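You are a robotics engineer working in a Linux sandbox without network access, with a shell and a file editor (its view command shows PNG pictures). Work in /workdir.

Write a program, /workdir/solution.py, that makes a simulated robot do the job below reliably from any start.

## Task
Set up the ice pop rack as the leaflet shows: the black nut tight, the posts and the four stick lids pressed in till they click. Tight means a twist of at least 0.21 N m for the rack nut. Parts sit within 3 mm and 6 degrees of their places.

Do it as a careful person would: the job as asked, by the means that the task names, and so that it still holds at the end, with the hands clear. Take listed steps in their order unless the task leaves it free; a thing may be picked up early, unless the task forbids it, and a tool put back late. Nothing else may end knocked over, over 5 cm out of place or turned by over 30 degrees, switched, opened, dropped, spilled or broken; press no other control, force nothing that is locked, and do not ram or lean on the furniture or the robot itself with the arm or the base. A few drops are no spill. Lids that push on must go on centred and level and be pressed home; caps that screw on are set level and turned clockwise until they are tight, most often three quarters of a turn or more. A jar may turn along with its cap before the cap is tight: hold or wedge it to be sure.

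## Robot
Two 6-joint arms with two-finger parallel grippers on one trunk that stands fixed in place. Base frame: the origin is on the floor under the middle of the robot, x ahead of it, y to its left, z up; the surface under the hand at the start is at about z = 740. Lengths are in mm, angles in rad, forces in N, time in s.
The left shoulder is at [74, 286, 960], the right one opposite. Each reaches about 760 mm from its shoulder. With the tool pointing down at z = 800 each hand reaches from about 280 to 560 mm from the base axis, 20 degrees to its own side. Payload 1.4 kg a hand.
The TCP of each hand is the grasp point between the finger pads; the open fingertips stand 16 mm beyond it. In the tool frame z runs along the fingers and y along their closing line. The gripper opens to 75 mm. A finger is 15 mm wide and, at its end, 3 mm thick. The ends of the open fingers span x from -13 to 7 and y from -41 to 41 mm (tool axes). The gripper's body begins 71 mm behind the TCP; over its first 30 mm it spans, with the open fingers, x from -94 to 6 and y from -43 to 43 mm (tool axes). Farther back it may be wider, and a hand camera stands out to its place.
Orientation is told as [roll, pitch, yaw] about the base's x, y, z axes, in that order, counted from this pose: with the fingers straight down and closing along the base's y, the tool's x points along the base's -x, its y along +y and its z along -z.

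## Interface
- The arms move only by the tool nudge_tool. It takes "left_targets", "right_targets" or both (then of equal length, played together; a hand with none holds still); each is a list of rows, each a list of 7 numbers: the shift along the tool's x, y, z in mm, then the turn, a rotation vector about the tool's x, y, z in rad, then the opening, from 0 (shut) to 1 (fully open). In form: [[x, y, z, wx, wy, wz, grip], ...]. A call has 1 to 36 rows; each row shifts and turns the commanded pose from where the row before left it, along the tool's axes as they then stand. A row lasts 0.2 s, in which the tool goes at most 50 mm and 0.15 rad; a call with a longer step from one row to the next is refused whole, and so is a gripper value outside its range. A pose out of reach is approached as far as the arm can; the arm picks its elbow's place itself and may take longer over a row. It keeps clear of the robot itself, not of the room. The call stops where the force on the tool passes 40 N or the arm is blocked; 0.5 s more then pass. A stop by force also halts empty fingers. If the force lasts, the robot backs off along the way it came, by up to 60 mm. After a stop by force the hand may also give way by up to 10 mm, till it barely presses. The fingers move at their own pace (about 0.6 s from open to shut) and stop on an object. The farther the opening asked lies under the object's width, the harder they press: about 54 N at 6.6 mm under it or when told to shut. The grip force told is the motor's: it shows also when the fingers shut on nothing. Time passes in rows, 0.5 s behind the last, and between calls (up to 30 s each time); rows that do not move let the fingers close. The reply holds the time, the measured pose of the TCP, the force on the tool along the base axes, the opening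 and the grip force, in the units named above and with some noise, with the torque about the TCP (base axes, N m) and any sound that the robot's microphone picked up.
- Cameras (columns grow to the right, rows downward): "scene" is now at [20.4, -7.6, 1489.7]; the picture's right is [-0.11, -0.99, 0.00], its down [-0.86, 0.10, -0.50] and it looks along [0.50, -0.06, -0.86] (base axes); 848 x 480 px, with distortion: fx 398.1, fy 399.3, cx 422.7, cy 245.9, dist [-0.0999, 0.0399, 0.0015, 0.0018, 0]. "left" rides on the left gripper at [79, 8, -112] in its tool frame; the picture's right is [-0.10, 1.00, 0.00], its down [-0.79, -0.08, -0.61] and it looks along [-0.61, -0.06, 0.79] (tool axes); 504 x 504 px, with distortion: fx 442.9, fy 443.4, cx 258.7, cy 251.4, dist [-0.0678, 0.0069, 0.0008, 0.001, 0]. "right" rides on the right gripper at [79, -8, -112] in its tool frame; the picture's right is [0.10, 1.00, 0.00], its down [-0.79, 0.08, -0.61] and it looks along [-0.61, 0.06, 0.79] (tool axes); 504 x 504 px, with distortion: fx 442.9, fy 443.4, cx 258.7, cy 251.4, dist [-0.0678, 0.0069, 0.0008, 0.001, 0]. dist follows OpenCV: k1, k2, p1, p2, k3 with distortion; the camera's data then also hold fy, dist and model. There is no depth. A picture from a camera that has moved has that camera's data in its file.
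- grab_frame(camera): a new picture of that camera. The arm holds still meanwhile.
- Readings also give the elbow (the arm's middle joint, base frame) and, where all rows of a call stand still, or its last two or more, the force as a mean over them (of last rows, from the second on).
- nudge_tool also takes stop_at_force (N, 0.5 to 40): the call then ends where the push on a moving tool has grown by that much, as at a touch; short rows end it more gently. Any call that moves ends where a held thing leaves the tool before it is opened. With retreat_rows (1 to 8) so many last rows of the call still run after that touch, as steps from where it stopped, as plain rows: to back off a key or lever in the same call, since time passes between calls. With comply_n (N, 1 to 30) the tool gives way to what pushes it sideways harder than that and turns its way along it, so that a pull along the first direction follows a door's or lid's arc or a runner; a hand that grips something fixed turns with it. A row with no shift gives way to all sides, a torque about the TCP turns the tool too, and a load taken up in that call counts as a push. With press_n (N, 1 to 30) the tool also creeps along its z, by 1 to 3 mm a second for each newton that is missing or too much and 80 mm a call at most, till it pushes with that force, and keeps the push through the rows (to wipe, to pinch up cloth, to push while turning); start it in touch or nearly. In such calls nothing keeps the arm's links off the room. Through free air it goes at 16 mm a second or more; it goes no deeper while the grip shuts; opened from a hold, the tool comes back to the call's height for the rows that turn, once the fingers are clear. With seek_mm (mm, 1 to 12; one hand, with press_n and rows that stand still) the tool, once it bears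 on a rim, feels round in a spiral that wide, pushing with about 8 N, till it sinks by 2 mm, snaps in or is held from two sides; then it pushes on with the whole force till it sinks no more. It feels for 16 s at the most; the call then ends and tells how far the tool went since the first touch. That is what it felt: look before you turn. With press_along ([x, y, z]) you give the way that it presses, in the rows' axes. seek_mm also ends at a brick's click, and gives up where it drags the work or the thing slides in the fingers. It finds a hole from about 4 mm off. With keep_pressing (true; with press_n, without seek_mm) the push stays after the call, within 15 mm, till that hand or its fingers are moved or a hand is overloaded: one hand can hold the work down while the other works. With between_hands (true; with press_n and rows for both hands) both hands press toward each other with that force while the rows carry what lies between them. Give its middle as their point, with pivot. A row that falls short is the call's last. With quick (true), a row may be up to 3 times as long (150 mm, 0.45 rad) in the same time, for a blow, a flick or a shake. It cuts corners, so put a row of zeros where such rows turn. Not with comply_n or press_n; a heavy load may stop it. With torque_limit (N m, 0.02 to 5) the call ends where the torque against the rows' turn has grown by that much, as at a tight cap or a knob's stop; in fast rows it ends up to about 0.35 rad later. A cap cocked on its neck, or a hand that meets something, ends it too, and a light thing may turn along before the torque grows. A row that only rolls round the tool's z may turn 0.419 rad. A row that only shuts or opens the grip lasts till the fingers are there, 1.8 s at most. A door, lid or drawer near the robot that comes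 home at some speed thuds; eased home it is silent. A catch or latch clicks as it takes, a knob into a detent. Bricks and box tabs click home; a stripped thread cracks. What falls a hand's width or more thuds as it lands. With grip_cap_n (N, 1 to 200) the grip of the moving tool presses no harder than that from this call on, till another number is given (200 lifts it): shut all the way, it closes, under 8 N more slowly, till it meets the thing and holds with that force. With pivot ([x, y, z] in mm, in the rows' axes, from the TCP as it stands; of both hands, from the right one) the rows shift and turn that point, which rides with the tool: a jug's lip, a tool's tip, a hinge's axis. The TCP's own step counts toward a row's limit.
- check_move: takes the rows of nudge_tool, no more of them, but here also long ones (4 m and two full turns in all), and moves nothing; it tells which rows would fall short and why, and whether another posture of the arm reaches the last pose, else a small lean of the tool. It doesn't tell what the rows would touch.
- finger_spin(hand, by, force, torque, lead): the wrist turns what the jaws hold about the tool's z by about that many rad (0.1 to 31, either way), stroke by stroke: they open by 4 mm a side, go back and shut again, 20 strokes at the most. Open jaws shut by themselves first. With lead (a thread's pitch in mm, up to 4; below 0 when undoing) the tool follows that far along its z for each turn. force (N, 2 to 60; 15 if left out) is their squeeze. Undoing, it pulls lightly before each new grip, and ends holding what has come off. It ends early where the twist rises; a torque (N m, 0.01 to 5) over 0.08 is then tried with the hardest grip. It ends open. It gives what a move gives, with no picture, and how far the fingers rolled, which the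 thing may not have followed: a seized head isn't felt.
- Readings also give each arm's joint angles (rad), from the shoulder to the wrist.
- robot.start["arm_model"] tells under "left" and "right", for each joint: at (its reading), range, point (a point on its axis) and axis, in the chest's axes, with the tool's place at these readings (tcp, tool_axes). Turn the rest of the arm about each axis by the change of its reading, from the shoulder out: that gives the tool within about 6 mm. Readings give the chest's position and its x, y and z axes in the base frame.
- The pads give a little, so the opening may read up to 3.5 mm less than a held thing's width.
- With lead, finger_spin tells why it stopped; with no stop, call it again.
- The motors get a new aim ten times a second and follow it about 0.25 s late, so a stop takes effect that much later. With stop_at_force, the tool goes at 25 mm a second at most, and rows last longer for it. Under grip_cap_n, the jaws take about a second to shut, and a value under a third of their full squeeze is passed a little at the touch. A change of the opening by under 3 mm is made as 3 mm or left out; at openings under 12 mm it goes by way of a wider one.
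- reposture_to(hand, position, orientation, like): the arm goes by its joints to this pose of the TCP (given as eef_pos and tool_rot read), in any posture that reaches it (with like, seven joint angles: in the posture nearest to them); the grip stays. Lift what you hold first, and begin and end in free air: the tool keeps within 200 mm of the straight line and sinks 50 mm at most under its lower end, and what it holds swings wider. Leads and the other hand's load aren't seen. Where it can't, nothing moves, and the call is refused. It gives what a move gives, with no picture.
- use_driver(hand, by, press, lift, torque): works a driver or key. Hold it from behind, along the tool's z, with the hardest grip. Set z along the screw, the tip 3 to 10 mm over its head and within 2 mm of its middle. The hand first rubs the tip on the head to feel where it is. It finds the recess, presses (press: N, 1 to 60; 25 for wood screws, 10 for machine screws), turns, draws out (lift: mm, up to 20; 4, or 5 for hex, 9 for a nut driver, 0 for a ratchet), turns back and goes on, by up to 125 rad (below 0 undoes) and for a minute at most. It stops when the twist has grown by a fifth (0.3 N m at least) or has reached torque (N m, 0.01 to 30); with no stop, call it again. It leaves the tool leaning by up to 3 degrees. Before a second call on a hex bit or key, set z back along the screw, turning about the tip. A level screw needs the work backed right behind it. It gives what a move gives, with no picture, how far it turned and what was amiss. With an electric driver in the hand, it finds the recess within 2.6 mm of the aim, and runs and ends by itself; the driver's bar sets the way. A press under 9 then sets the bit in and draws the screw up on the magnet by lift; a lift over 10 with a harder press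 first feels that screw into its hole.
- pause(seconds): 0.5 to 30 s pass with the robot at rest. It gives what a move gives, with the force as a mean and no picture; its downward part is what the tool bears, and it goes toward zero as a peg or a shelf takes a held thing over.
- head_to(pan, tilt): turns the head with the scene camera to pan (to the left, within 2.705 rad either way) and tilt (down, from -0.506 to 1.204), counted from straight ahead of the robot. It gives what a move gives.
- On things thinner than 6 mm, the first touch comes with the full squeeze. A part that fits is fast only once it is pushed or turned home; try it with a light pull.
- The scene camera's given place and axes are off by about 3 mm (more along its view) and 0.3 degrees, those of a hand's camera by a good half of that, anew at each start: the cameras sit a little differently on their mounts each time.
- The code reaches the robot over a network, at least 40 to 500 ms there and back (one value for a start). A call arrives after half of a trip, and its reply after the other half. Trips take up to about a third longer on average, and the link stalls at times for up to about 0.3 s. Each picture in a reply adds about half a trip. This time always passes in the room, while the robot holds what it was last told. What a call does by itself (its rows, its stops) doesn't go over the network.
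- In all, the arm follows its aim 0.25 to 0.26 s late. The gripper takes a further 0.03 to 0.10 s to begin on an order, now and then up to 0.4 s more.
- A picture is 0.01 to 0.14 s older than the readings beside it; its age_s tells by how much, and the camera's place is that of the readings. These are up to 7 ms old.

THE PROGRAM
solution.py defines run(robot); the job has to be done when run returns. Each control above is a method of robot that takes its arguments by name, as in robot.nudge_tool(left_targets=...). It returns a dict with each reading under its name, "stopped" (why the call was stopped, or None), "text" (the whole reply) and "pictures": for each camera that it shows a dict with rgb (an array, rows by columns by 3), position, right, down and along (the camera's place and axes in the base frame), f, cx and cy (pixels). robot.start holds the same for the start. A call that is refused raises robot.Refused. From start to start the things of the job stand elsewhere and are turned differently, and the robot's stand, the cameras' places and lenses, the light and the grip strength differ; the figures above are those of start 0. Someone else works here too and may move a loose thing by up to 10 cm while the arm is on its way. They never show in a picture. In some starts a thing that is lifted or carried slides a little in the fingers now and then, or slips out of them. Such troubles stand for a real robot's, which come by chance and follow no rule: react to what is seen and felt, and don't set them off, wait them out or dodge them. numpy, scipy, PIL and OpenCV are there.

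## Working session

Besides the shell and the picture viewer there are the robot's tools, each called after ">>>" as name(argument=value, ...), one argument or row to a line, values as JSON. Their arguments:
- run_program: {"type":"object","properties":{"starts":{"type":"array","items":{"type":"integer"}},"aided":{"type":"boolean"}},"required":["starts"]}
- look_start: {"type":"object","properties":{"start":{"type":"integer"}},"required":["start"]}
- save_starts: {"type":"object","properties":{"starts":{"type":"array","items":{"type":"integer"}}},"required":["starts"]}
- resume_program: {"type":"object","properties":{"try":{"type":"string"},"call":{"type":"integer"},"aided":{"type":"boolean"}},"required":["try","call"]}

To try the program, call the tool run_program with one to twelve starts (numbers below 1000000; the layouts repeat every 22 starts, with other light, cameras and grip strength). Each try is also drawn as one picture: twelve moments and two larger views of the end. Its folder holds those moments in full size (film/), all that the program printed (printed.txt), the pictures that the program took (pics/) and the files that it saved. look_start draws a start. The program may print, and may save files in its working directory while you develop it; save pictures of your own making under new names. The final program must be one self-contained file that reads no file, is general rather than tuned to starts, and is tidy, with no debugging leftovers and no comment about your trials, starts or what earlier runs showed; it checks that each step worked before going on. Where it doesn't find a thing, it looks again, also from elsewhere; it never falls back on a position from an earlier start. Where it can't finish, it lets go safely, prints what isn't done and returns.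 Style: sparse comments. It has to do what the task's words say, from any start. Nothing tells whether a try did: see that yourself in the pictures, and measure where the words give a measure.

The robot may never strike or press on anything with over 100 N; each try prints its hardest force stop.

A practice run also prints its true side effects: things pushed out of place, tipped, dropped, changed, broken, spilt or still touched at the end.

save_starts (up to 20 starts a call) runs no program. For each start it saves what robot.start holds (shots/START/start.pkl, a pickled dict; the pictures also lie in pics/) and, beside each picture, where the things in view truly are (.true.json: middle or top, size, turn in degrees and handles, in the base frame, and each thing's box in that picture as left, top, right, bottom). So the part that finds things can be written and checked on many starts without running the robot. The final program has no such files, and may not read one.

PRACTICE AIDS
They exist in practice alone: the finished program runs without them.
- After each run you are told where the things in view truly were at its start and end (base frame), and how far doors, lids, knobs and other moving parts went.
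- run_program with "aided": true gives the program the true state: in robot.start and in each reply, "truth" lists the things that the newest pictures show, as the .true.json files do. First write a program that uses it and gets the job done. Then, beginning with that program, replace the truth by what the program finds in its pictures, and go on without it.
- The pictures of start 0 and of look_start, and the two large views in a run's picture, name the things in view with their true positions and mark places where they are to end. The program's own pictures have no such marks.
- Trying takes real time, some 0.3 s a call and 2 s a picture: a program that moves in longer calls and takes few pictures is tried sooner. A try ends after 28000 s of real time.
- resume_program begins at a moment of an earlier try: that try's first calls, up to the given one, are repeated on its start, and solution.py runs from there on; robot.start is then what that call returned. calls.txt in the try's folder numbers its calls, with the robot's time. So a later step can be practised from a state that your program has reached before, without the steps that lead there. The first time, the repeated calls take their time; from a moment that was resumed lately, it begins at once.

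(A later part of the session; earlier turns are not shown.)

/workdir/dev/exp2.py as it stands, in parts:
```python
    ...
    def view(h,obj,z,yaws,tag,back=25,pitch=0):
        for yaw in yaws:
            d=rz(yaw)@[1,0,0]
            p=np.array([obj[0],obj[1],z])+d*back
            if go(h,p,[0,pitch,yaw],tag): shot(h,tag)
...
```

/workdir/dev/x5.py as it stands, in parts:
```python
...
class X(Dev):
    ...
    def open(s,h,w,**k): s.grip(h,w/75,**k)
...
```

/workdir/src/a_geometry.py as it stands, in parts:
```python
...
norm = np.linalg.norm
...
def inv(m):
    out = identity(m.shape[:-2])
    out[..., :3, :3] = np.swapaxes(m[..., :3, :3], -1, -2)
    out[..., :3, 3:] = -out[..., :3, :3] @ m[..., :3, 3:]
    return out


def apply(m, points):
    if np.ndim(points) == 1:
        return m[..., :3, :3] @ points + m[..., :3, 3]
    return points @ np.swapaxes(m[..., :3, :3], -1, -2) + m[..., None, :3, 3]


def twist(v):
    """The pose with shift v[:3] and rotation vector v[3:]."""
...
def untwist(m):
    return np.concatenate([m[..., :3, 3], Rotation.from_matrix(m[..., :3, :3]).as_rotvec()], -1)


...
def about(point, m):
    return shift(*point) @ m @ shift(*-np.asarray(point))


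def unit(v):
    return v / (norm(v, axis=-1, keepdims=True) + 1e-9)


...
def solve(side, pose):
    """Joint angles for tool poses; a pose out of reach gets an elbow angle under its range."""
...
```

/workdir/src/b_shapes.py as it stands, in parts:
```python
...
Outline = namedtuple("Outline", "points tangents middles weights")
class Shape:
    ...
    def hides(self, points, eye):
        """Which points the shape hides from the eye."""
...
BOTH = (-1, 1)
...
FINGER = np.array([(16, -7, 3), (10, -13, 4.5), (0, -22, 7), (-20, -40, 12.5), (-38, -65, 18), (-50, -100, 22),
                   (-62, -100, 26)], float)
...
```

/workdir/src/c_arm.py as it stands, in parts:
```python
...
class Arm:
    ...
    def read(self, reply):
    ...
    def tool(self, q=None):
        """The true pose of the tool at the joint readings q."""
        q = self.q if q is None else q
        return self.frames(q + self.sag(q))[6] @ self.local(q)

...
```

>>> run_program(
  starts=[12,13,14,15,16,17,18,19],
  aided=true,
)

```text
start 12: the program ran to its end; ended at 54 s after 26 calls; force stops 0; side effects: none; picture: runs/011_start12/film.png
truly, at the start (base frame, mm): mold plate middle [543.0, -202.0, 756.0], turned -91.0 degrees; round pop mold middle [661.0, 157.0, 784.0], turned -174.0 degrees; round pop mold middle [264.0, 86.0, 784.0], turned -172.0 degrees; flat pop mold middle [463.0, 304.0, 784.0], turned 72.0 degrees; flat pop mold middle [595.0, 49.0, 784.0], turned -155.0 degrees; rack post middle [345.0, 215.0, 793.0], turned -90.0 degrees; rack post middle [345.0, 165.0, 793.0], turned -90.0 degrees; rack nut middle [274.0, -158.0, 751.0], turned 152.0 degrees; round stick lid middle [525.0, -436.0, 762.0], turned -110.0 degrees; flat stick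 lid middle [256.0, -355.0, 758.0], turned -141.0 degrees; flat stick lid middle [472.0, -630.0, 758.0], turned -23.0 degrees; rack base middle [420.0, -150.0, 793.0], turned -90.0 degrees; mold board middle [425.0, 165.0, 755.0], turned -90.0 degrees; plate rest middle [543.0, -202.0, 747.0], turned -91.0 degrees; lid board middle [406.0, -514.0, 773.0], turned -91.0 degrees; ice pop rack leaflet middle [756.0, -207.0, 873.0], turned -91.0 degrees
truly, at the end (base frame, mm): round pop mold middle [264.0, 86.0, 784.0], turned -172.0 degrees; flat pop mold middle [463.0, 304.0, 784.0], turned 72.0 degrees; rack post middle [345.0, 215.0, 793.0], turned -90.0 degrees; rack post middle [345.0, 165.0, 793.0], turned -90.0 degrees; rack nut middle [274.0, -158.0, 751.0], turned 152.0 degrees; round stick lid middle [605.0, -318.0, 762.0], turned 100.0 degrees; flat stick lid middle [472.0, -630.0, 758.0], turned -23.0 degrees; mold board middle [425.0, 165.0, 755.0], turned -90.0 degrees
wall 1798303686.839094 121.66017651557922

start 13: the program ran to its end; ended at 47 s after 26 calls; force stops 0; side effects: none; picture: runs/011_start13/film.png
truly, at the start (base frame, mm): mold plate middle [494.0, -132.0, 756.0], turned -84.0 degrees; round pop mold middle [467.0, 290.0, 784.0], turned 97.0 degrees; round pop mold middle [218.0, 12.0, 784.0], turned 53.0 degrees; flat pop mold middle [256.0, -68.0, 784.0], turned -43.0 degrees; flat pop mold middle [194.0, 182.0, 752.0], turned -39.0 degrees; rack post middle [334.0, 208.0, 793.0], turned -100.0 degrees; rack post middle [325.0, 158.0, 793.0], turned -100.0 degrees; rack nut middle [249.0, 335.0, 751.0], turned -111.0 degrees; round stick lid middle [262.0, -166.0, 763.0], turned -135.0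 degrees; round stick lid middle [500.0, -187.0, 772.0], turned 18.0 degrees; flat stick lid middle [416.0, -367.0, 757.0], turned -50.0 degrees; flat stick lid middle [241.0, -325.0, 758.0], turned -109.0 degrees; mold board middle [404.0, 145.0, 755.0], turned -100.0 degrees; rack base middle [370.0, -150.0, 793.0], turned -90.0 degrees; plate rest middle [494.0, -132.0, 747.0], turned -84.0 degrees; lid board middle [375.0, -465.0, 773.0], turned -90.0 degrees
truly, at the end (base frame, mm): mold plate middle [494.0, -132.0, 756.0], turned -84.0 degrees; round pop mold middle [467.0, 290.0, 784.0], turned 97.0 degrees; round pop mold middle [218.0, 12.0, 784.0], turned 53.0 degrees; flat pop mold middle [256.0, -68.0, 784.0], turned -43.0 degrees; flat pop mold middle [194.0, 182.0, 752.0], turned -39.0 degrees; rack post middle [334.0, 208.0, 793.0], turned -100.0 degrees; rack post middle [325.0, 158.0, 793.0], turned -100.0 degrees; rack nut middle [249.0, 335.0, 751.0], turned -111.0 degrees; round stick lid middle [262.0, -166.0, 763.0], turned -135.0 degrees; mold board middle [404.0, 145.0, 755.0], turned -100.0 degrees; rack base middle [370.0, -150.0, 793.0], turned -90.0 degrees
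wall 1798303630.6779742 105.62220621109009

start 14: the program ran to its end; ended at 53 s after 26 calls; force stops 0; side effects: none; picture: runs/011_start14/film.png
truly, at the start (base frame, mm): mold plate middle [505.0, -100.0, 756.0], turned -90.0 degrees; round pop mold middle [249.0, -35.0, 784.0], turned 164.0 degrees; round pop mold middle [266.0, 69.0, 784.0], turned 137.0 degrees; flat pop mold middle [428.0, 352.0, 784.0], turned 168.0 degrees; flat pop mold middle [218.0, 344.0, 784.0], turned -63.0 degrees; rack post middle [390.0, 254.0, 793.0], turned -94.0 degrees; rack post middle [386.0, 204.0, 793.0], turned -94.0 degrees; rack nut middle [470.0, 91.0, 754.0], turned -1.0 degrees; round stick lid middle [511.0, -375.0, 763.0], turned 101.0 degrees; round stick lid middle [243.0, -350.0, 763.0], turned 118.0 degrees; flat stick lid middle [247.0, -469.0, 758.0], turned -86.0 degrees; flat stick lid middle [437.0, -298.0, 758.0], turned 67.0 degrees; rack base middle [370.0, -100.0, 793.0], turned -90.0 degrees; plate rest middle [505.0, -100.0, 747.0], turned -90.0 degrees; lid board middle [375.0, -415.0, 773.0], turned -90.0 degrees; mold board middle [466.0, 198.0, 755.0], turned -94.0 degrees
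truly, at the end (base frame, mm): mold plate middle [505.0, -100.0, 756.0], turned -90.0 degrees; round pop mold middle [249.0, -35.0, 784.0], turned 164.0 degrees; round pop mold middle [266.0, 69.0, 784.0], turned 137.0 degrees; flat pop mold middle [428.0, 352.0, 784.0], turned 168.0 degrees; flat pop mold middle [218.0, 344.0, 784.0], turned -63.0 degrees; rack post middle [390.0, 254.0, 793.0], turned -94.0 degrees; rack post middle [386.0, 204.0, 793.0], turned -94.0 degrees; rack nut middle [470.0, 91.0, 754.0], turned -1.0 degrees; round stick lid middle [511.0, -375.0, 763.0], turned 101.0 degrees; round stick lid middle [243.0, -350.0, 763.0], turned 118.0 degrees; flat stick lid middle [247.0, -469.0, 758.0], turned -86.0 degrees; flat stick lid middle [437.0, -298.0, 758.0], turned 67.0 degrees; lid board middle [375.0, -415.0, 773.0], turned -90.0 degrees; mold board middle [466.0, 198.0, 755.0], turned -94.0 degrees
wall 1798303693.2936735 118.59972786903381

start 15: the program ran to its end; ended at 55 s after 26 calls; force stops 0; side effects: none; picture: runs/011_start15/film.png
truly, at the start (base frame, mm): mold plate middle [637.0, -61.0, 756.0], turned -102.0 degrees; round pop mold middle [301.0, 313.0, 784.0], turned 168.0 degrees; round pop mold middle [512.0, 387.0, 792.0], turned 88.0 degrees; flat pop mold middle [361.0, 247.0, 792.0], turned 7.0 degrees; flat pop mold middle [624.0, 168.0, 784.0], turned 98.0 degrees; rack post middle [395.0, 365.0, 793.0], turned -90.0 degrees; rack post middle [395.0, 315.0, 793.0], turned -90.0 degrees; rack nut middle [729.0, 386.0, 751.0], turned 74.0 degrees; round stick lid middle [552.0, -376.0, 762.0], turned -36.0 degrees; flat stick lid middle [338.0, -39.0, 758.0], turned 99.0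 degrees; flat stick lid middle [600.0, -249.0, 758.0], turned -106.0 degrees; rack base middle [470.0, 0.0, 793.0], turned -90.0 degrees; lid board middle [435.0, -314.0, 773.0], turned -84.0 degrees; mold board middle [475.0, 315.0, 755.0], turned -90.0 degrees; plate rest middle [637.0, -61.0, 747.0], turned -102.0 degrees
truly, at the end (base frame, mm): mold plate middle [637.0, -61.0, 756.0], turned -102.0 degrees; round pop mold middle [301.0, 313.0, 784.0], turned 168.0 degrees; round pop mold middle [512.0, 387.0, 792.0], turned 88.0 degrees; flat pop mold middle [361.0, 247.0, 792.0], turned 7.0 degrees; flat pop mold middle [624.0, 168.0, 784.0], turned 98.0 degrees; rack post middle [395.0, 365.0, 793.0], turned -90.0 degrees; rack post middle [395.0, 315.0, 793.0], turned -90.0 degrees; rack nut middle [729.0, 386.0, 751.0], turned 74.0 degrees; round stick lid middle [552.0, -376.0, 762.0], turned -36.0 degrees; round stick lid middle [312.0, -370.0, 763.0], turned 134.0 degrees; flat stick lid middle [338.0, -39.0, 758.0], turned 99.0 degrees; flat stick lid middle [600.0, -249.0, 758.0], turned -106.0 degrees; mold board middle [475.0, 315.0, 755.0], turned -90.0 degrees
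wall 1798303696.6319468 124.40494966506958

start 16: the program ran to its end; ended at 53 s after 26 calls; force stops 0; side effects: none; picture: runs/011_start16/film.png
truly, at the start (base frame, mm): mold plate middle [527.0, 29.0, 756.0], turned -88.0 degrees; round pop mold middle [399.0, 476.0, 784.0], turned 86.0 degrees; round pop mold middle [567.0, 242.0, 784.0], turned -161.0 degrees; flat pop mold middle [252.0, 460.0, 784.0], turned -62.0 degrees; flat pop mold middle [297.0, 183.0, 784.0], turned -124.0 degrees; rack post middle [345.0, 415.0, 793.0], turned -90.0 degrees; rack post middle [345.0, 365.0, 793.0], turned -90.0 degrees; rack nut middle [495.0, 481.0, 751.0], turned -47.0 degrees; round stick lid middle [265.0, -46.0, 763.0], turned 169.0 degrees; round stick lid middle [584.0, -438.0, 762.0], turned -44.0 degrees; flat stick lid middle [593.0, -50.0, 758.0], turned -76.0 degrees; flat stick lid middle [258.0, -225.0, 758.0], turned -170.0 degrees; rack base middle [420.0, 50.0, 793.0], turned -90.0 degrees; plate rest middle [527.0, 29.0, 747.0], turned -88.0 degrees; mold board middle [425.0, 365.0, 755.0], turned -90.0 degrees; lid board middle [561.0, -284.0, 773.0], turned -104.0 degrees
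truly, at the end (base frame, mm): mold plate middle [527.0, 29.0, 756.0], turned -88.0 degrees; round pop mold middle [399.0, 476.0, 784.0], turned 86.0 degrees; round pop mold middle [567.0, 242.0, 784.0], turned -161.0 degrees; flat pop mold middle [252.0, 460.0, 784.0], turned -62.0 degrees; flat pop mold middle [297.0, 183.0, 784.0], turned -124.0 degrees; rack post middle [345.0, 415.0, 793.0], turned -90.0 degrees; rack post middle [345.0, 365.0, 793.0], turned -90.0 degrees; rack nut middle [495.0, 481.0, 751.0], turned -47.0 degrees; round stick lid middle [265.0, -46.0, 763.0], turned 169.0 degrees; round stick lid middle [584.0, -438.0, 762.0], turned -44.0 degrees; flat stick lid middle [258.0, -225.0, 758.0], turned -170.0 degrees; mold board middle [425.0, 365.0, 755.0], turned -90.0 degrees; rack base middle [420.0, 50.0, 793.0], turned -90.0 degrees; plate rest middle [527.0, 29.0, 747.0], turned -88.0 degrees
wall 1798303634.8447237 115.76239919662476

start 17: the program ran to its end; ended at 47 s after 26 calls; force stops 0; side effects: none; picture: runs/011_start17/film.png
truly, at the start (base frame, mm): mold plate middle [485.0, 59.0, 756.0], turned -91.0 degrees; round pop mold middle [552.0, 267.0, 784.0], turned 125.0 degrees; round pop mold middle [394.0, 265.0, 784.0], turned 92.0 degrees; flat pop mold middle [248.0, 534.0, 784.0], turned 120.0 degrees; flat pop mold middle [623.0, 243.0, 784.0], turned 60.0 degrees; rack post middle [293.0, 426.0, 793.0], turned -91.0 degrees; rack post middle [292.0, 376.0, 793.0], turned -91.0 degrees; rack nut middle [225.0, 182.0, 751.0], turned -31.0 degrees; round stick lid middle [418.0, -355.0, 757.0], turned -81.0 degrees; round stick lid middle [553.0, -48.0, 762.0], turned -172.0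 degrees; flat stick lid middle [216.0, -266.0, 758.0], turned 137.0 degrees; flat stick lid middle [197.0, 26.0, 758.0], turned 115.0 degrees; mold board middle [372.0, 374.0, 755.0], turned -91.0 degrees; lid board middle [361.0, -265.0, 773.0], turned -75.0 degrees; rack base middle [370.0, 50.0, 793.0], turned -90.0 degrees; plate rest middle [485.0, 59.0, 747.0], turned -91.0 degrees
truly, at the end (base frame, mm): mold plate middle [485.0, 59.0, 756.0], turned -91.0 degrees; round pop mold middle [552.0, 267.0, 784.0], turned 125.0 degrees; round pop mold middle [394.0, 265.0, 784.0], turned 92.0 degrees; flat pop mold middle [248.0, 534.0, 784.0], turned 120.0 degrees; flat pop mold middle [623.0, 243.0, 784.0], turned 60.0 degrees; rack post middle [293.0, 426.0, 793.0], turned -91.0 degrees; rack post middle [292.0, 376.0, 793.0], turned -91.0 degrees; rack nut middle [225.0, 182.0, 751.0], turned -31.0 degrees; round stick lid middle [553.0, -48.0, 762.0], turned -172.0 degrees; flat stick lid middle [216.0, -266.0, 758.0], turned 137.0 degrees; flat stick lid middle [197.0, 26.0, 758.0], turned 115.0 degrees; mold board middle [372.0, 374.0, 755.0], turned -91.0 degrees; rack base middle [370.0, 50.0, 793.0], turned -90.0 degrees; plate rest middle [485.0, 59.0, 747.0], turned -91.0 degrees
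wall 1798303630.2269359 109.56191754341125

start 18: the program ran to its end; ended at 56 s after 26 calls; force stops 0; side effects: none; picture: runs/011_start18/film.png
truly, at the start (base frame, mm): mold plate middle [538.0, -84.0, 756.0], turned -83.0 degrees; round pop mold middle [381.0, 348.0, 784.0], turned -121.0 degrees; flat pop mold middle [276.0, -68.0, 784.0], turned -136.0 degrees; flat pop mold middle [291.0, 98.0, 784.0], turned -143.0 degrees; rack post middle [345.0, 265.0, 793.0], turned -90.0 degrees; rack post middle [345.0, 215.0, 793.0], turned -90.0 degrees; rack nut middle [260.0, 196.0, 751.0], turned -24.0 degrees; round stick lid middle [632.0, -188.0, 762.0], turned -67.0 degrees; round stick lid middle [253.0, -440.0, 763.0], turned -127.0 degrees; flat stick lid middle [570.0, -315.0, 758.0], turned 2.0 degrees; flat stick lid middle [258.0, -263.0, 758.0], turned 35.0 degrees; rack base middle [420.0, -100.0, 793.0], turned -90.0 degrees; lid board middle [435.0, -373.0, 773.0], turned -91.0 degrees; mold board middle [425.0, 215.0, 755.0], turned -90.0 degrees; plate rest middle [538.0, -84.0, 747.0], turned -83.0 degrees
truly, at the end (base frame, mm): mold plate middle [538.0, -84.0, 756.0], turned -83.0 degrees; round pop mold middle [591.0, 309.0, 757.0], turned -74.0 degrees; round pop mold middle [381.0, 348.0, 784.0], turned -121.0 degrees; flat pop mold middle [276.0, -68.0, 784.0], turned -136.0 degrees; flat pop mold middle [291.0, 98.0, 784.0], turned -143.0 degrees; rack post middle [345.0, 265.0, 793.0], turned -90.0 degrees; rack post middle [345.0, 215.0, 793.0], turned -90.0 degrees; rack nut middle [260.0, 196.0, 751.0], turned -24.0 degrees; round stick lid middle [253.0, -440.0, 763.0], turned -127.0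 degrees; flat stick lid middle [258.0, -263.0, 758.0], turned 35.0 degrees; mold board middle [425.0, 215.0, 755.0], turned -90.0 degrees; rack base middle [420.0, -100.0, 793.0], turned -90.0 degrees
wall 1798303629.8383644 119.45613598823547

start 19: the program ran to its end; ended at 52 s after 26 calls; force stops 0; side effects: none; picture: runs/011_start19/film.png
truly, at the start (base frame, mm): mold plate middle [568.0, -76.0, 756.0], turned -90.0 degrees; round pop mold middle [257.0, 256.0, 784.0], turned 2.0 degrees; round pop mold middle [435.0, 381.0, 784.0], turned -70.0 degrees; flat pop mold middle [618.0, 202.0, 784.0], turned -60.0 degrees; flat pop mold middle [499.0, 125.0, 756.0], turned 23.0 degrees; rack post middle [345.0, 315.0, 793.0], turned -90.0 degrees; rack post middle [345.0, 265.0, 793.0], turned -90.0 degrees; round stick lid middle [560.0, -466.0, 762.0], turned 117.0 degrees; round stick lid middle [569.0, -407.0, 762.0], turned -34.0 degrees; flat stick lid middle [289.0, -442.0, 757.0], turned -7.0 degrees; flat stick lid middle [393.0, -496.0, 758.0], turned -32.0 degrees; lid board middle [435.0, -394.0, 773.0], turned -103.0 degrees; mold board middle [425.0, 265.0, 755.0], turned -90.0 degrees; rack base middle [420.0, -50.0, 793.0], turned -90.0 degrees; plate rest middle [568.0, -76.0, 747.0], turned -90.0 degrees
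truly, at the end (base frame, mm): mold plate middle [568.0, -76.0, 756.0], turned -90.0 degrees; round pop mold middle [257.0, 256.0, 784.0], turned 2.0 degrees; round pop mold middle [435.0, 381.0, 784.0], turned -70.0 degrees; flat pop mold middle [618.0, 202.0, 784.0], turned -60.0 degrees; flat pop mold middle [499.0, 125.0, 756.0], turned 23.0 degrees; rack post middle [345.0, 315.0, 793.0], turned -90.0 degrees; rack post middle [345.0, 265.0, 793.0], turned -90.0 degrees; rack nut middle [319.0, 388.0, 751.0], turned 179.0 degrees; round stick lid middle [560.0, -466.0, 762.0], turned 117.0 degrees; flat stick lid middle [289.0, -442.0, 757.0], turned -7.0 degrees; flat stick lid middle [393.0, -496.0, 758.0], turned -32.0 degrees; mold board middle [425.0, 265.0, 755.0], turned -90.0 degrees; rack base middle [420.0, -50.0, 793.0], turned -90.0 degrees
wall 1798303699.9060342 120.29797124862671
```

```bash
cd /workdir && cat > dev/sv.py <<'E'
import pickle,glob,cv2,numpy as np
def survey(s):
    st,log=pickle.load(open(glob.glob(f'/workdir/runs/01[01]_start{s}/survey.pkl')[0],'rb'))
    for p in list(st['pictures'].values())+[l['pic'] for l in log]: p['rgb']=cv2.imdecode(p['rgb'],1)
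    return st,log
def truths(s):
    st,log=survey(s); out={}
    for tr in [st['truth']]+[l['truth'] for l in log]:
        for t in (tr['things'] if isinstance(tr,dict) else tr): out[t['name'],tuple(t['centre'])]=t
    return sorted(out.values(),key=lambda t:t['name'])
def sheet(ims,cols,path,size=None):
    if size: ims=[cv2.resize(i,(size,size),interpolation=cv2.INTER_AREA) for i in ims]
    ims=list(ims)+[np.zeros_like(ims[0])]*(-len(ims)%cols)
    cv2.imwrite(path,np.vstack([np.hstack(ims[i:i+cols]) for i in range(0,len(ims),cols)])[...,::-1])
E
cd dev && python -c "
from sv import *
st,log=survey(11); print(st.keys()); print(log[0]['truth'] if len(str(log[0]['truth']))<1500 else str(log[0]['truth'])[:1500]); print({k:v for k,v in log[0]['pic'].items() if k!='rgb'})
sheet([l['pic']['rgb'] for l in log],4,'a.png',420)
"
```

```text
dict_keys(['stopped', 'text', 'time', 'left_eef_pos', 'left_tool_rot', 'left_ft_force', 'left_torque', 'left_grip_width', 'left_grasp_force', 'left_joint angles', 'left_elbow', 'right_eef_pos', 'right_tool_rot', 'right_ft_force', 'right_torque', 'right_grip_width', 'right_grasp_force', 'right_joint angles', 'right_elbow', 'chest position', 'chest axes', 'truth', 'arm_model', 'pictures'])
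[{'name': 'mold plate', 'centre': [497.0, -43.0, 756.0], 'size': [312.0, 56.0, 5.0], 'yaw': -89.0, 'tilt': 0, 'foot_top_z': [754.0, 759.0]}, {'name': 'round pop mold', 'centre': [540.0, 179.0, 784.0], 'size': [40.0, 40.0, 88.0], 'yaw': 159.0, 'tilt': 0, 'foot_top_z': [740.0, 828.0]}, {'name': 'round pop mold', 'centre': [213.0, 309.0, 784.0], 'size': [40.0, 40.0, 88.0], 'yaw': 86.0, 'tilt': 0, 'foot_top_z': [740.0, 828.0]}, {'name': 'flat pop mold', 'centre': [572.0, 278.0, 784.0], 'size': [30.0, 46.0, 88.0], 'yaw': 8.0, 'tilt': 0, 'foot_top_z': [740.0, 828.0]}, {'name': 'flat pop mold', 'centre': [352.0, 415.0, 784.0], 'size': [30.0, 46.0, 88.0], 'yaw': 159.0, 'tilt': 0, 'foot_top_z': [740.0, 828.0]}, {'name': 'rack post', 'centre': [295.0, 315.0, 793.0], 'size': [18.0, 18.0, 88.0], 'yaw': -90.0, 'tilt': 0, 'foot_top_z': [749.0, 837.0]}, {'name': 'rack post', 'centre': [295.0, 265.0, 793.0], 'size': [18.0, 18.0, 88.0], 'yaw': -90.0, 'tilt': 0, 'foot_top_z': [749.0, 837.0]}, {'name': 'rack nut', 'centre': [290.0, 425.0, 751.0], 'size': [30.0, 30.0, 22.0], 'yaw': 109.0, 'tilt': 0, 'foot_top_z': [740.0, 762.0]}, {'name': 'round stick lid', 'centre': [334.0, -363.0, 771.0], 'size': [42.0, 42.0, 100.0], 'yaw': 16.0, 'tilt': 106, 'foot_top_z': [735.0, 806.0]}, {'name': 'round stick lid', 'centre': [493.0, -236.0, 763.0], 'size': [42.0, 42.0, 100.0], 'yaw': -116.0, 'tilt': 110, 'foot_top_z': [720.0, 806.0]}, {'name': 'flat stick lid', 'centre': [283.0, -463.0, 758.0], 'size': [32.0
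{'position': array([ 315.5,  139. , 1175.3]), 'right': array([ 0.8653, -0.1907,  0.4636]), 'down': array([-0.3775, -0.8563,  0.3523]), 'along': array([ 0.3298, -0.4799, -0.813 ]), 'f': 442.9, 'cx': 258.7, 'cy': 251.4, 'fy': 443.4, 'dist': array([-0.0678,  0.0069,  0.0008,  0.001 ,  0.    ]), 'model': 'radial', 'age_s': 0.049}
```

View /workdir/dev/a.png

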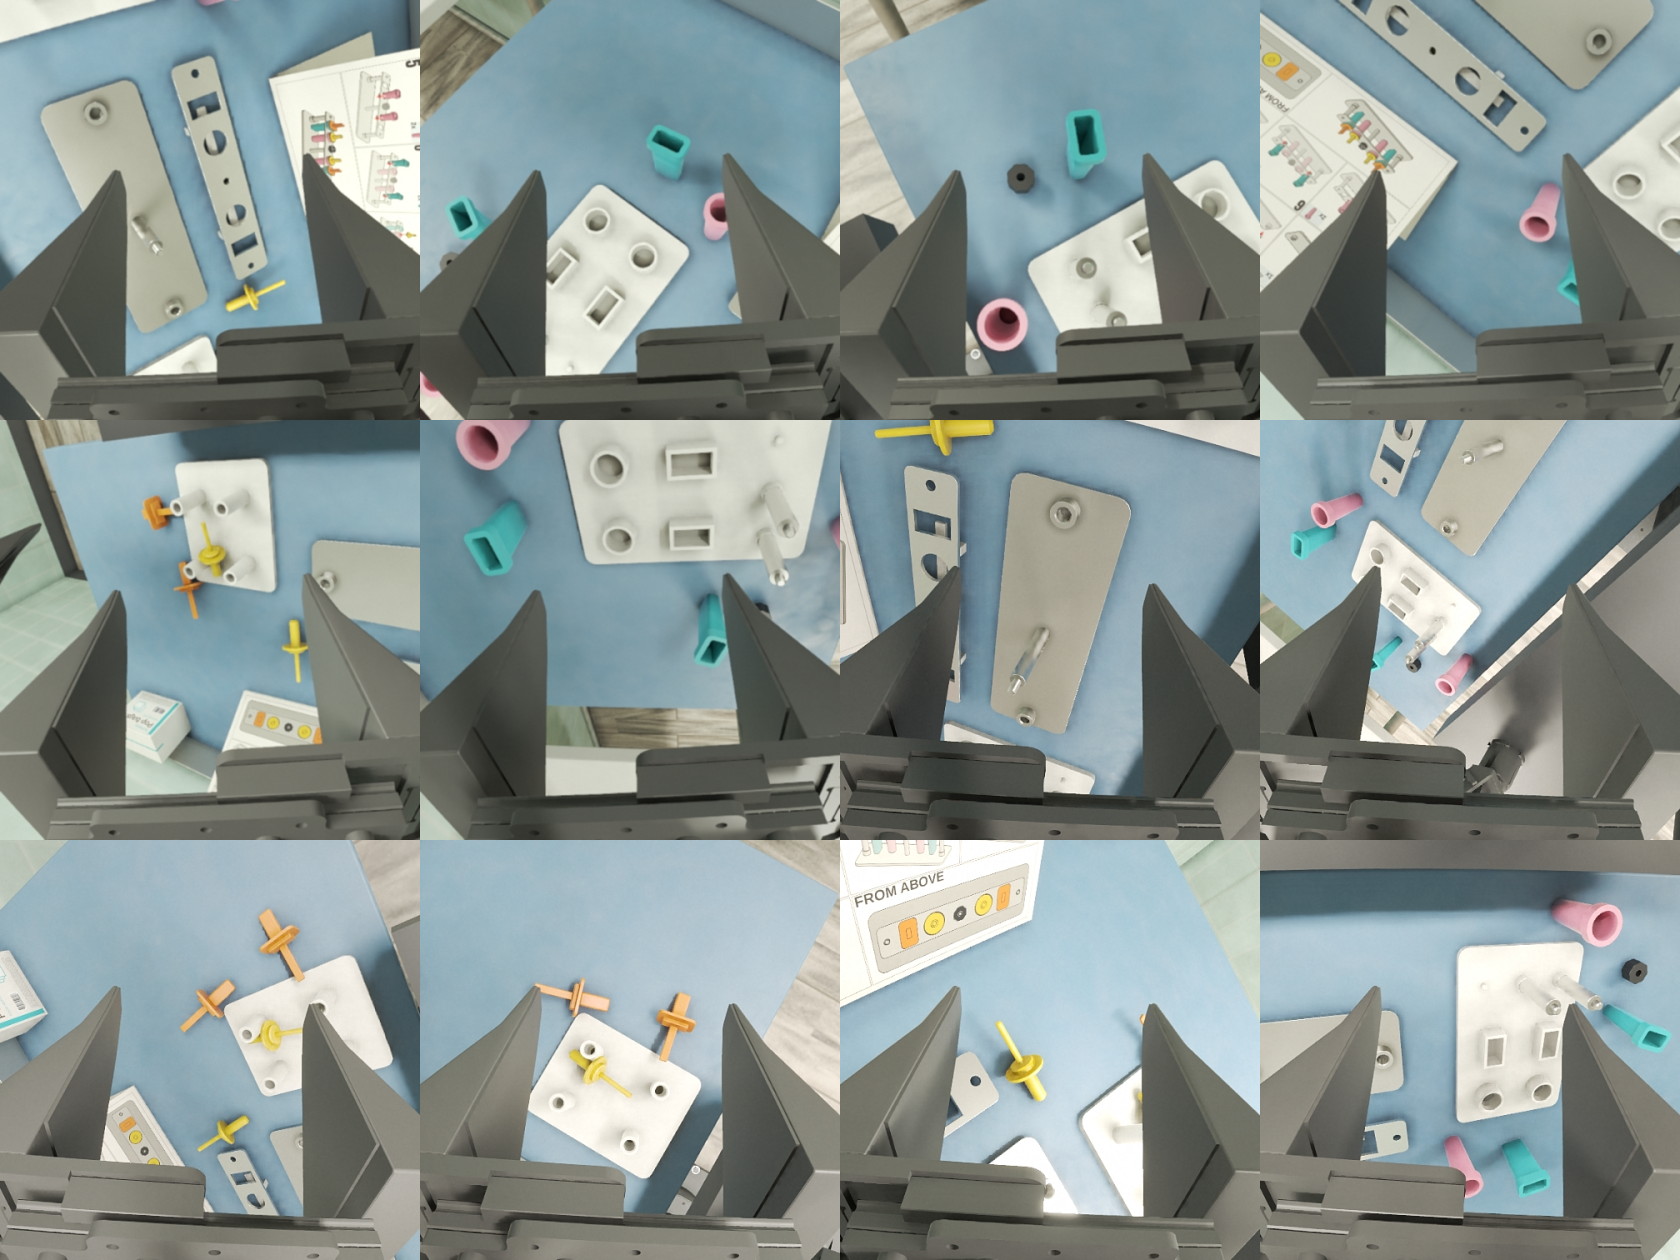

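```bash
cd /workdir/dev && cat > c1.py <<'E'
from sv import *
H=np.zeros((180,256));ims=[]
for s in range(20):
    st,log=survey(s)
    for l in log:
        hsv=cv2.cvtColor(cv2.GaussianBlur(l['pic']['rgb'],(0,0),.8),cv2.COLOR_RGB2HSV)[:370].reshape(-1,3)
        hsv=hsv[hsv[:,2]>50]
        np.add.at(H,(hsv[:,0],hsv[:,1]),1)
    ims.append(log[[1,9][s%2]]['pic']['rgb'])
im=(np.log1p(H)/np.log1p(H.max())*255).astype(np.uint8)
h,s=np.meshgrid(np.arange(180),np.arange(256),indexing='ij')
im=cv2.applyColorMap(im,cv2.COLORMAP_JET)
im=cv2.resize(im,(768,900),interpolation=cv2.INTER_NEAREST)
for k in range(0,180,10): cv2.putText(im,str(k),(730,k*5+10),0,.4,(255,255,255))
for k in range(0,256,20): cv2.putText(im,str(k),(k*3,890),0,.4,(255,255,255))
sheet(ims,4,'b.png',180)
cv2.imwrite('a.png',np.hstack([im,cv2.imread('b.png')]))
E
python c1.py
```

```text
(no output)
```

View /workdir/dev/a.png

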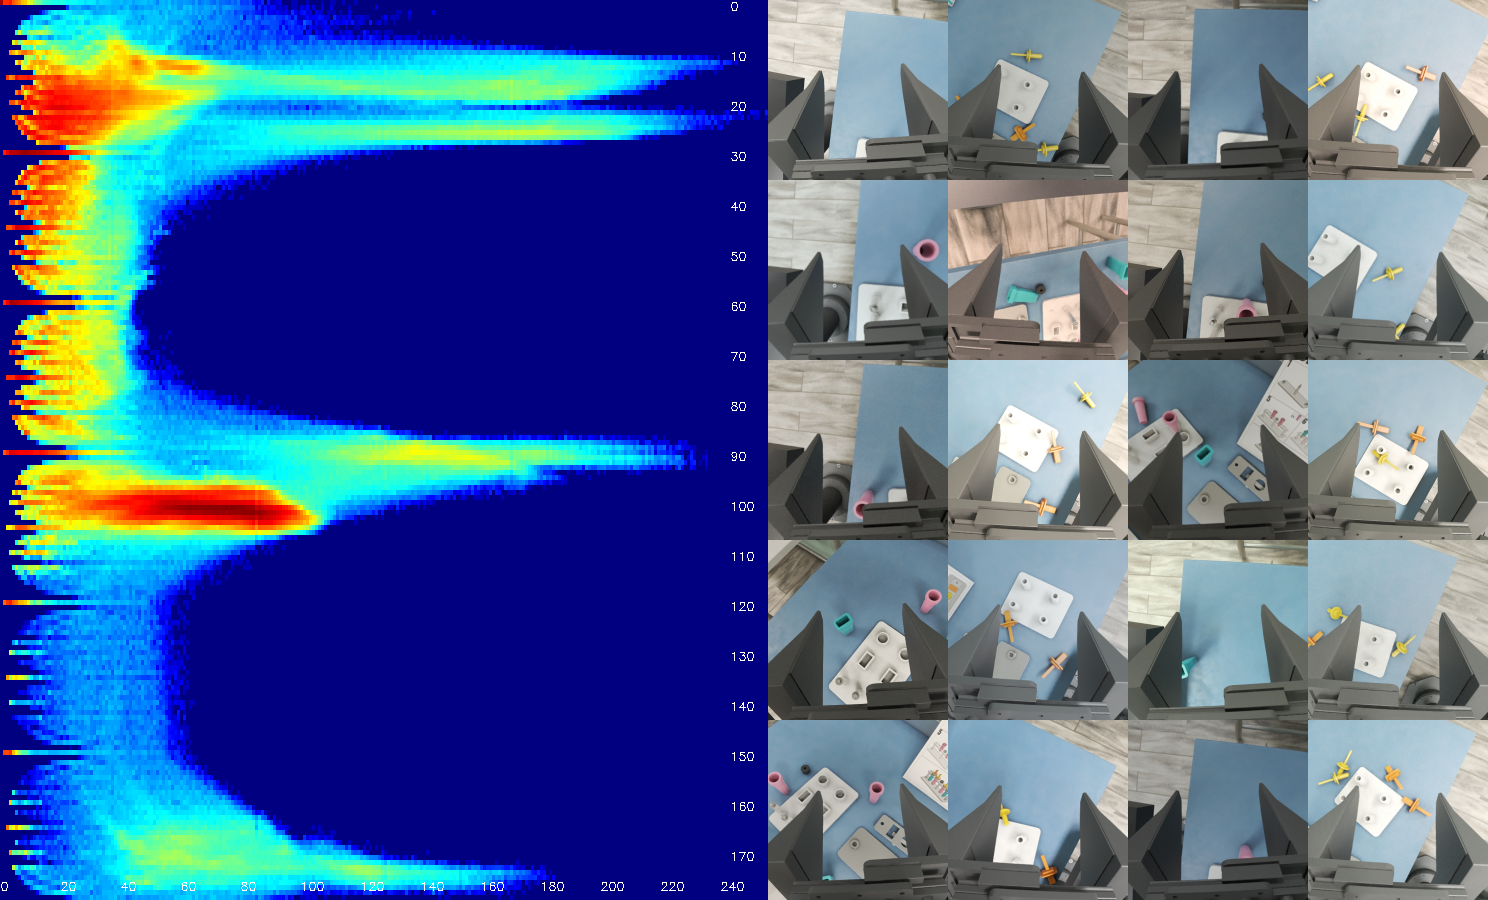

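```bash
cd /workdir/dev && cat > c1.py <<'E'
from sv import *
H=np.zeros((180,256));ims=[];G=[]
for s in range(20):
    st,log=survey(s)
    for l in log:
        rgb=l['pic']['rgb'].astype(np.float32)
        g=rgb[440:500,150:400].mean((0,1)); G.append([*g/g.mean(),g.mean()])
        rgb=np.clip(rgb*(g.mean()/g),0,255).astype(np.uint8); l['w']=rgb
        hsv=cv2.cvtColor(cv2.GaussianBlur(rgb,(0,0),.8),cv2.COLOR_RGB2HSV)[:370].reshape(-1,3)
        hsv=hsv[hsv[:,2]>50]
        np.add.at(H,(hsv[:,0],hsv[:,1]),1)
    ims.append(log[[1,9][s%2]]['w'])
G=np.array(G);print(G.mean(0),G.std(0),G.min(0),G.max(0))
im=(np.log1p(H)/np.log1p(H.max())*255).astype(np.uint8)
im=cv2.applyColorMap(im,cv2.COLORMAP_JET)
im=cv2.resize(im,(768,900),interpolation=cv2.INTER_NEAREST)
for k in range(0,180,10): cv2.putText(im,str(k),(730,k*5+10),0,.4,(255,255,255))
for k in range(0,256,20): cv2.putText(im,str(k),(k*3,890),0,.4,(255,255,255))
sheet(ims,4,'b.png',180)
cv2.imwrite('a.png',cv2.resize(np.hstack([im,cv2.imread('b.png')]),None,fx=.75,fy=.75,interpolation=cv2.INTER_AREA))
E
python c1.py
```

```text
[ 1.003264   1.0172081  0.9795274 89.10717  ] [2.8567638e-02 9.3060248e-03 2.6625128e-02 1.6417839e+01] [ 0.9280024   0.98546165  0.90067595 44.583202  ] [  1.107234    1.0479149   1.0494133 131.31516  ]
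```

View /workdir/dev/a.png

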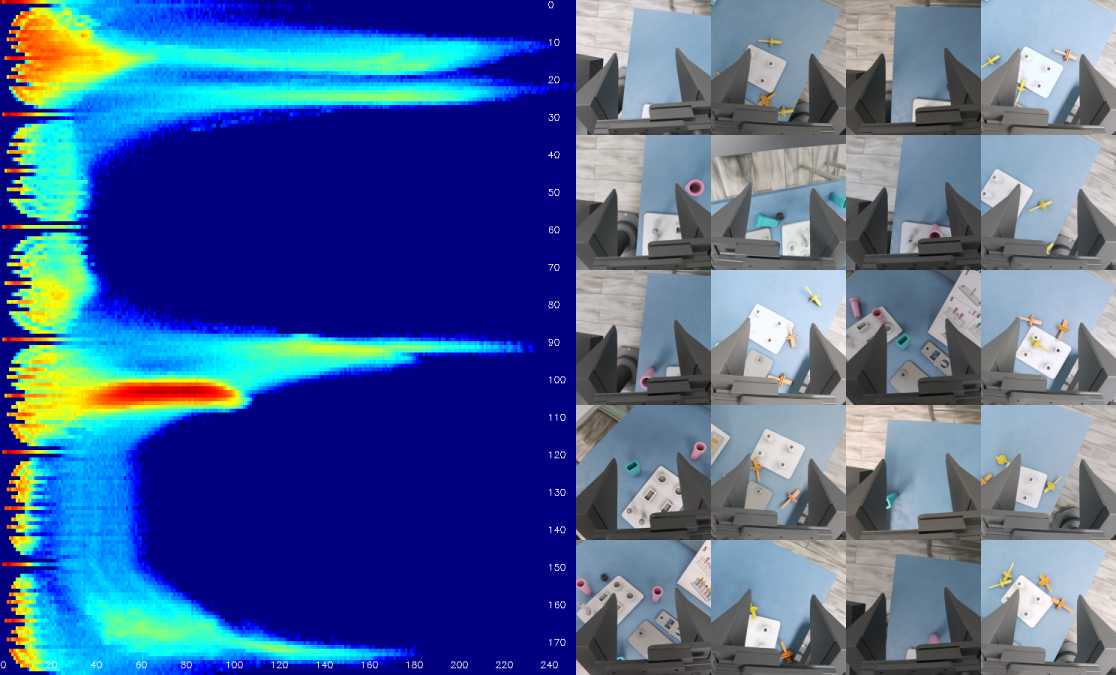

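```bash
cd /workdir && cat > src/e_view.py <<'E'
# ---------------------------------------------------------------- pictures

RAIL_TINT = np.array([1.0, 1.012, 0.988], np.float32)
RAIL_ROW = 374
HUES = {"table": (194, 228, 0.11), "teal": (160, 192, 0.25), "pink": (305, 360, 0.12),
        "orange": (8, 40, 0.3), "yellow": (40, 66, 0.27)}

Fit = namedtuple("Fit", "pose information score share")


def project(lens, points):
    k1, k2, p1, p2 = lens["dist"][:4]
    depth = np.maximum(points[..., Z], 1)
    x, y = np.clip(points[..., X] / depth, -1.5, 1.5), np.clip(points[..., Y] / depth, -1.5, 1.5)
    r = x * x + y * y
    gain = 1 + r * (k1 + k2 * r)
    return np.stack([lens["f"] * (x * gain + 2 * p1 * x * y + p2 * (r + 2 * x * x)) + lens["cx"],
                     lens["fy"] * (y * gain + p1 * (r + 2 * y * y) + 2 * p2 * x * y) + lens["cy"]], -1)


def lookup(image, uv):
    h, w = image.shape[:2]
    return image[np.clip(uv[..., 1] + 0.5, 0, h - 1).astype(int), np.clip(uv[..., 0] + 0.5, 0, w - 1).astype(int)]


def resample(image, uv):
    return cv2.remap(image, np.float32(uv), None, cv2.INTER_LINEAR)


def blur(image, sigma):
    return cv2.GaussianBlur(np.float32(image), (0, 0), sigma)


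def grow(mask, pixels):
    kernel = cv2.getStructuringElement(cv2.MORPH_ELLIPSE, (2 * abs(pixels) + 1,) * 2)
    return (cv2.dilate if pixels > 0 else cv2.erode)(np.uint8(mask), kernel, borderValue=0) > 0


def fill(size, hulls):
    mask = np.zeros(size, np.uint8)
    for hull in np.int32(hulls * 8):
        cv2.fillConvexPoly(mask, cv2.convexHull(hull), 1, shift=3)
    return mask > 0


def clear_pixels(arm, width, border):
    """Where the gripper does not block its own camera."""
    fingers = np.array([[(x, s * (width / 2 + y), z) for z, back, t in FINGER for x in (8, back) for y in (0, t)]
                        for s in BOTH])
    clear = ~fill(arm.lens["rgb"].shape[:2], project(arm.lens, apply(inv(arm.eye()), fingers)))
    clear[RAIL_ROW:] = False
    return grow(clear, -border)


def nudged(shape, pose, v):
    """The pose shifted and turned by v about the shape's middle, along the axes that it is given in."""
    return about(apply(pose, shape.middle), twist(v)) @ pose


def offset(shape, a, b):
    """The nudge that leads from a to b."""
    return np.r_[apply(b, shape.middle) - apply(a, shape.middle), untwist(b @ inv(a))[3:]]


class View:
    """A picture of a hand camera: its colours, its edges, and the fitting of shapes to them."""

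    def __init__(self, arm, picture):
        self.arm, self.q = arm, arm.q
        self.used = set()
        self.clear = clear_pixels(arm, arm.width, 6)
        rgb = np.float32(picture["rgb"]) / 255
        rail = rgb[RAIL_ROW + 66:, 150:400].mean((0, 1))
        rgb = blur(np.minimum(rgb * RAIL_TINT * rail.mean() / rail, 1), 0.7)
        hue, saturation, value = cv2.split(cv2.cvtColor(rgb, cv2.COLOR_RGB2HSV))
        self.tints = {name: (hue > low) & (hue <= high) & (saturation > least) & (value > 0.08)
                      for name, (low, high, least) in HUES.items()}
        self.tints["grey"] = ~np.any(list(self.tints.values()), 0)
        self.tints["black"] = (value < 0.6 * np.median(value[self.clear])) & (saturation * value < 0.06)
        lab = cv2.cvtColor(rgb, cv2.COLOR_RGB2Lab)
        gx, gy = (cv2.Scharr(lab, -1, dx, 1 - dx, scale=1 / 32) for dx in (1, 0))
        doubled = np.dstack([(gx * gx - gy * gy).sum(-1), 2 * (gx * gy).sum(-1)])
        self.edges = doubled / np.sqrt(norm(doubled, axis=-1, keepdims=True) + 1e-6)
        self.refresh()

    def refresh(self):
        self.camera = self.arm.tool(self.q) @ self.arm.eye()
        self.eye, self.into = self.camera[:3, 3], inv(self.camera)

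    def pixels(self, points):
        return project(self.arm.lens, apply(self.into, points))

    def ray(self, uv):
        lens = self.arm.lens
        matrix = np.array([[lens["f"], 0, lens["cx"]], [0, lens["fy"], lens["cy"]], [0, 0, 1]])
        flat = cv2.undistortPoints(np.float64([[uv]]), matrix, np.float64(lens["dist"]))
        return self.camera[:3, :3] @ np.r_[flat.ravel(), 1]

    def silhouette(self, shape, pose):
        return fill(self.clear.shape, self.pixels(apply(pose, shape.hulls)))

    def outline(self, shape, pose, others, count):
        """The visible part of the outline in the shape's frame, and its share of the whole."""
        eye = apply(inv(pose), self.eye)
        outline = shape.outline(eye, max(2.5 / self.arm.lens["f"], 14 * shape.radius / norm(eye - shape.middle) / count))
        own = ~shape.hides(outline.points, eye)
        points = apply(pose, outline.points)
        seen = own & lookup(self.clear, self.pixels(points))
        for other, at in others:
            seen[seen] = ~other.hides(apply(inv(at), points[seen]), apply(inv(at), self.eye))
        return Outline(*[a[seen] for a in outline]), outline.weights[seen].sum() / (outline.weights[own].sum() + 1e-6)

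    def trace(self, shape, pose, outline):
        """Pixels of the outline, its outward normals, and how a nudge moves it along them."""
        points = apply(pose, outline.points)
        uv = self.pixels(points)
        slopes = (self.pixels(points[:, None] + 0.01 * np.eye(3)) - uv[:, None]) / 0.01
        normals = unit(np.einsum("nk,nkj->nj", outline.tangents @ pose[:3, :3].T, slopes))[:, ::-1] * [1, -1]
        normals *= np.sign(((uv - self.pixels(apply(pose, outline.middles))) * normals).sum(-1, keepdims=True))
        rates = np.einsum("nkj,nj->nk", slopes, normals)
        return uv, normals, np.c_[rates, np.cross(points - apply(pose, shape.middle), rates)]

    def nearest_edges(self, uv, normals, tint, reach):
        """How far along each normal the likeliest edge lies, and how good it is."""
        steps = np.arange(-int(reach) - 2, int(reach) + 3, 0.7)
        lines = uv[:, None] + steps[:, None] * normals[:, None]
        doubled = np.c_[normals[:, 0] ** 2 - normals[:, 1] ** 2, 2 * normals.prod(1)]
        strength = np.maximum(np.einsum("nsk,nk->ns", resample(self.edges, lines), doubled), 0)
        before, peak, after = strength[:, :-2], strength[:, 1:-1], strength[:, 2:]
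        quality = (peak >= before) * (peak > after) * peak**2 / (peak**2 + 2) * lookup(self.clear, lines[:, 1:-1])
        quality *= 0.3 + 0.7 * lookup(self.tints[tint], lines[:, 1:-1] - 1.7 * normals[:, None])
        best = np.arange(len(uv)), (quality * peak**0.3 * np.exp(-(steps[1:-1] / reach) ** 2)).argmax(1)
        fine = 0.35 * (after - before)[best] / np.maximum((2 * peak - before - after)[best], 1e-6)
        return steps[1:-1][best[1]] + np.clip(fine, -0.4, 0.4), quality[best]

    def refine(self, shape, tint, pose, expected, covariance, others, reach):
        """Fits the shape's outline to the edges, starting at pose."""
        prior = np.linalg.inv(covariance)
        reaches = np.r_[np.geomspace(max(reach, 2.5), 2.5, 2 + int(reach**0.7)), 2]
        for k, reach in enumerate(reaches):
            if k % 3 == 0 or k == len(reaches) - 1:
                outline, share = self.outline(shape, pose, others, 260)
            if len(outline.points) < 12:
                return Fit(pose, np.zeros((6, 6)), 0.0, 0.0)
            uv, normals, rates = self.trace(shape, pose, outline)
            errors, quality = self.nearest_edges(uv, normals, tint, reach)
            scale, step, lag = 0.3 * reach, np.zeros(6), offset(shape, expected, pose)
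            for _ in range(4):
                weights = outline.weights * quality / (1 + ((errors - rates @ step) / scale) ** 2)
                weights *= min(1, 60 / len(weights)) / scale**2
                information = rates.T @ (weights[:, None] * rates)
                step = np.linalg.solve(information + prior, rates.T @ (weights * errors) - prior @ lag)
            pose = nudged(shape, pose, step)
        hits = quality * np.exp(-((errors - rates @ step) / 1.5) ** 2)
        return Fit(pose, information, np.average(hits, weights=outline.weights), share)

    def candidates(self, shape, tint, expected, covariance, outline, spread, rng):
        """A few poses, drawn from a wide prior and bred over ever sharper edges, that suit the picture."""
        uv, normals, rates = self.trace(shape, expected, outline)
        doubled = np.c_[normals[:, 0] ** 2 - normals[:, 1] ** 2, 2 * normals.prod(1)] * outline.weights[:, None]
        field = self.edges / (norm(self.edges, axis=-1, keepdims=True) + 3) * self.clear[..., None]
        root, inside = np.linalg.cholesky(covariance), self.tints[tint] & self.clear
        draws, width = np.zeros((1, 6)), 1.2
        for sigma in np.geomspace(max(spread / 5, 2), 1.5, 3):
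            draws = np.vstack([draws, draws[rng.integers(len(draws), size=700)] + width * rng.normal(size=(700, 6))])
            at = self.pixels(apply(nudged(shape, expected, draws @ root.T), outline.points))
            match = (lookup(blur(field, sigma) * (1 + sigma), at) * doubled).sum(-1)
            match = np.minimum(match, 1) * (0.4 + lookup(blur(inside, sigma), at - 1.5 * sigma * normals))
            draws = draws[np.argsort(0.002 * (draws**2).sum(1) - match.mean(1))[:24]]
            width = min(1.3 * sigma / spread, 0.5)
        picks = []
        for v in draws @ root.T:
            if all(np.abs(rates @ (v - other)).mean() > 2.5 for other in picks):
                picks.append(v)
        return nudged(shape, expected, np.array(picks[:3]))

    def locate(self, shape, tint, expected, covariance, others, rng):
        """The best fit near the expected pose."""
        outline, share = self.outline(shape, expected, others, 110)
        if len(outline.points) < 8:
            return Fit(expected, np.zeros((6, 6)), 0.0, 0.0)
        rates = self.trace(shape, expected, outline)[2]
        spread = np.sqrt(np.einsum("ni,ij,nj->n", rates, covariance, rates).mean())
        fits = [self.refine(shape, tint, expected, expected, covariance, others, min(2 + 2 * spread, 12))]
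        if spread > 2 and fits[0].score < 0.8:
            fits += [self.refine(shape, tint, pose, expected, covariance, others, 4)
                     for pose in self.candidates(shape, tint, expected, covariance, outline, spread, rng)]
        return max(fits, key=lambda fit: fit.score * min(1, fit.share / share + 0.2))
E
cat > dev/h.py <<'E'
"offline harness"
import sys,time; sys.path.insert(0,'/workdir/dev')
import glob
exec('\n'.join(open(f).read() for f in sorted(glob.glob('/workdir/src/[a-z]_*.py'))))
from sv import *
np.set_printoptions(suppress=True,linewidth=170,precision=2)
class Fake:
    def __init__(s,st): s.start=st
def draw(view,im,shape,pose,others=(),col=(255,0,0),k=1):
    o,_=view.outline(shape,pose,others,500)
    for p in view.pixels(apply(pose,o.points)): cv2.circle(im,tuple(np.int32(((p+.5)*k-.5)*8)),5,col,-1,cv2.LINE_AA,3)
NAMES={'mold plate':'plate','round pop mold':'round mold','flat pop mold':'flat mold','rack post':'post','rack nut':'nut','round stick lid':'round lid','flat stick lid':'flat lid','rack base':'base'}
E
cat > dev/v1.py <<'E'
from h import *
ims=[]
for s in (0,5,9,11):
    st,log=survey(s); arms={n:Arm(Fake(st),n) for n in ('left','right')}
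    for l in (log[0],log[-2]):
        a=arms[l['hand']]; a.q=l['q']; t=time.time(); v=View(a,l['pic']); t=time.time()-t
        im=np.zeros((504,504,3),np.uint8)
        for n,c in dict(grey=(200,200,200),table=(0,0,160),teal=(0,255,255),pink=(255,0,255),orange=(255,128,0),yellow=(255,255,0),black=(0,120,0)).items(): im[v.tints[n]]=c
        im[~v.clear]//=3
        e=np.repeat(np.clip(norm(v.edges,axis=-1)*50,0,255).astype(np.uint8)[...,None],3,2)
        ims+=[im[:380],e[:380]]
print(t); sheet(ims,4,'a.png'); cv2.imwrite('a.png',cv2.resize(cv2.imread('a.png'),None,fx=.7,fy=.7,interpolation=cv2.INTER_AREA))
E
cd dev && python v1.py
```

```text
0.04509377479553223
```

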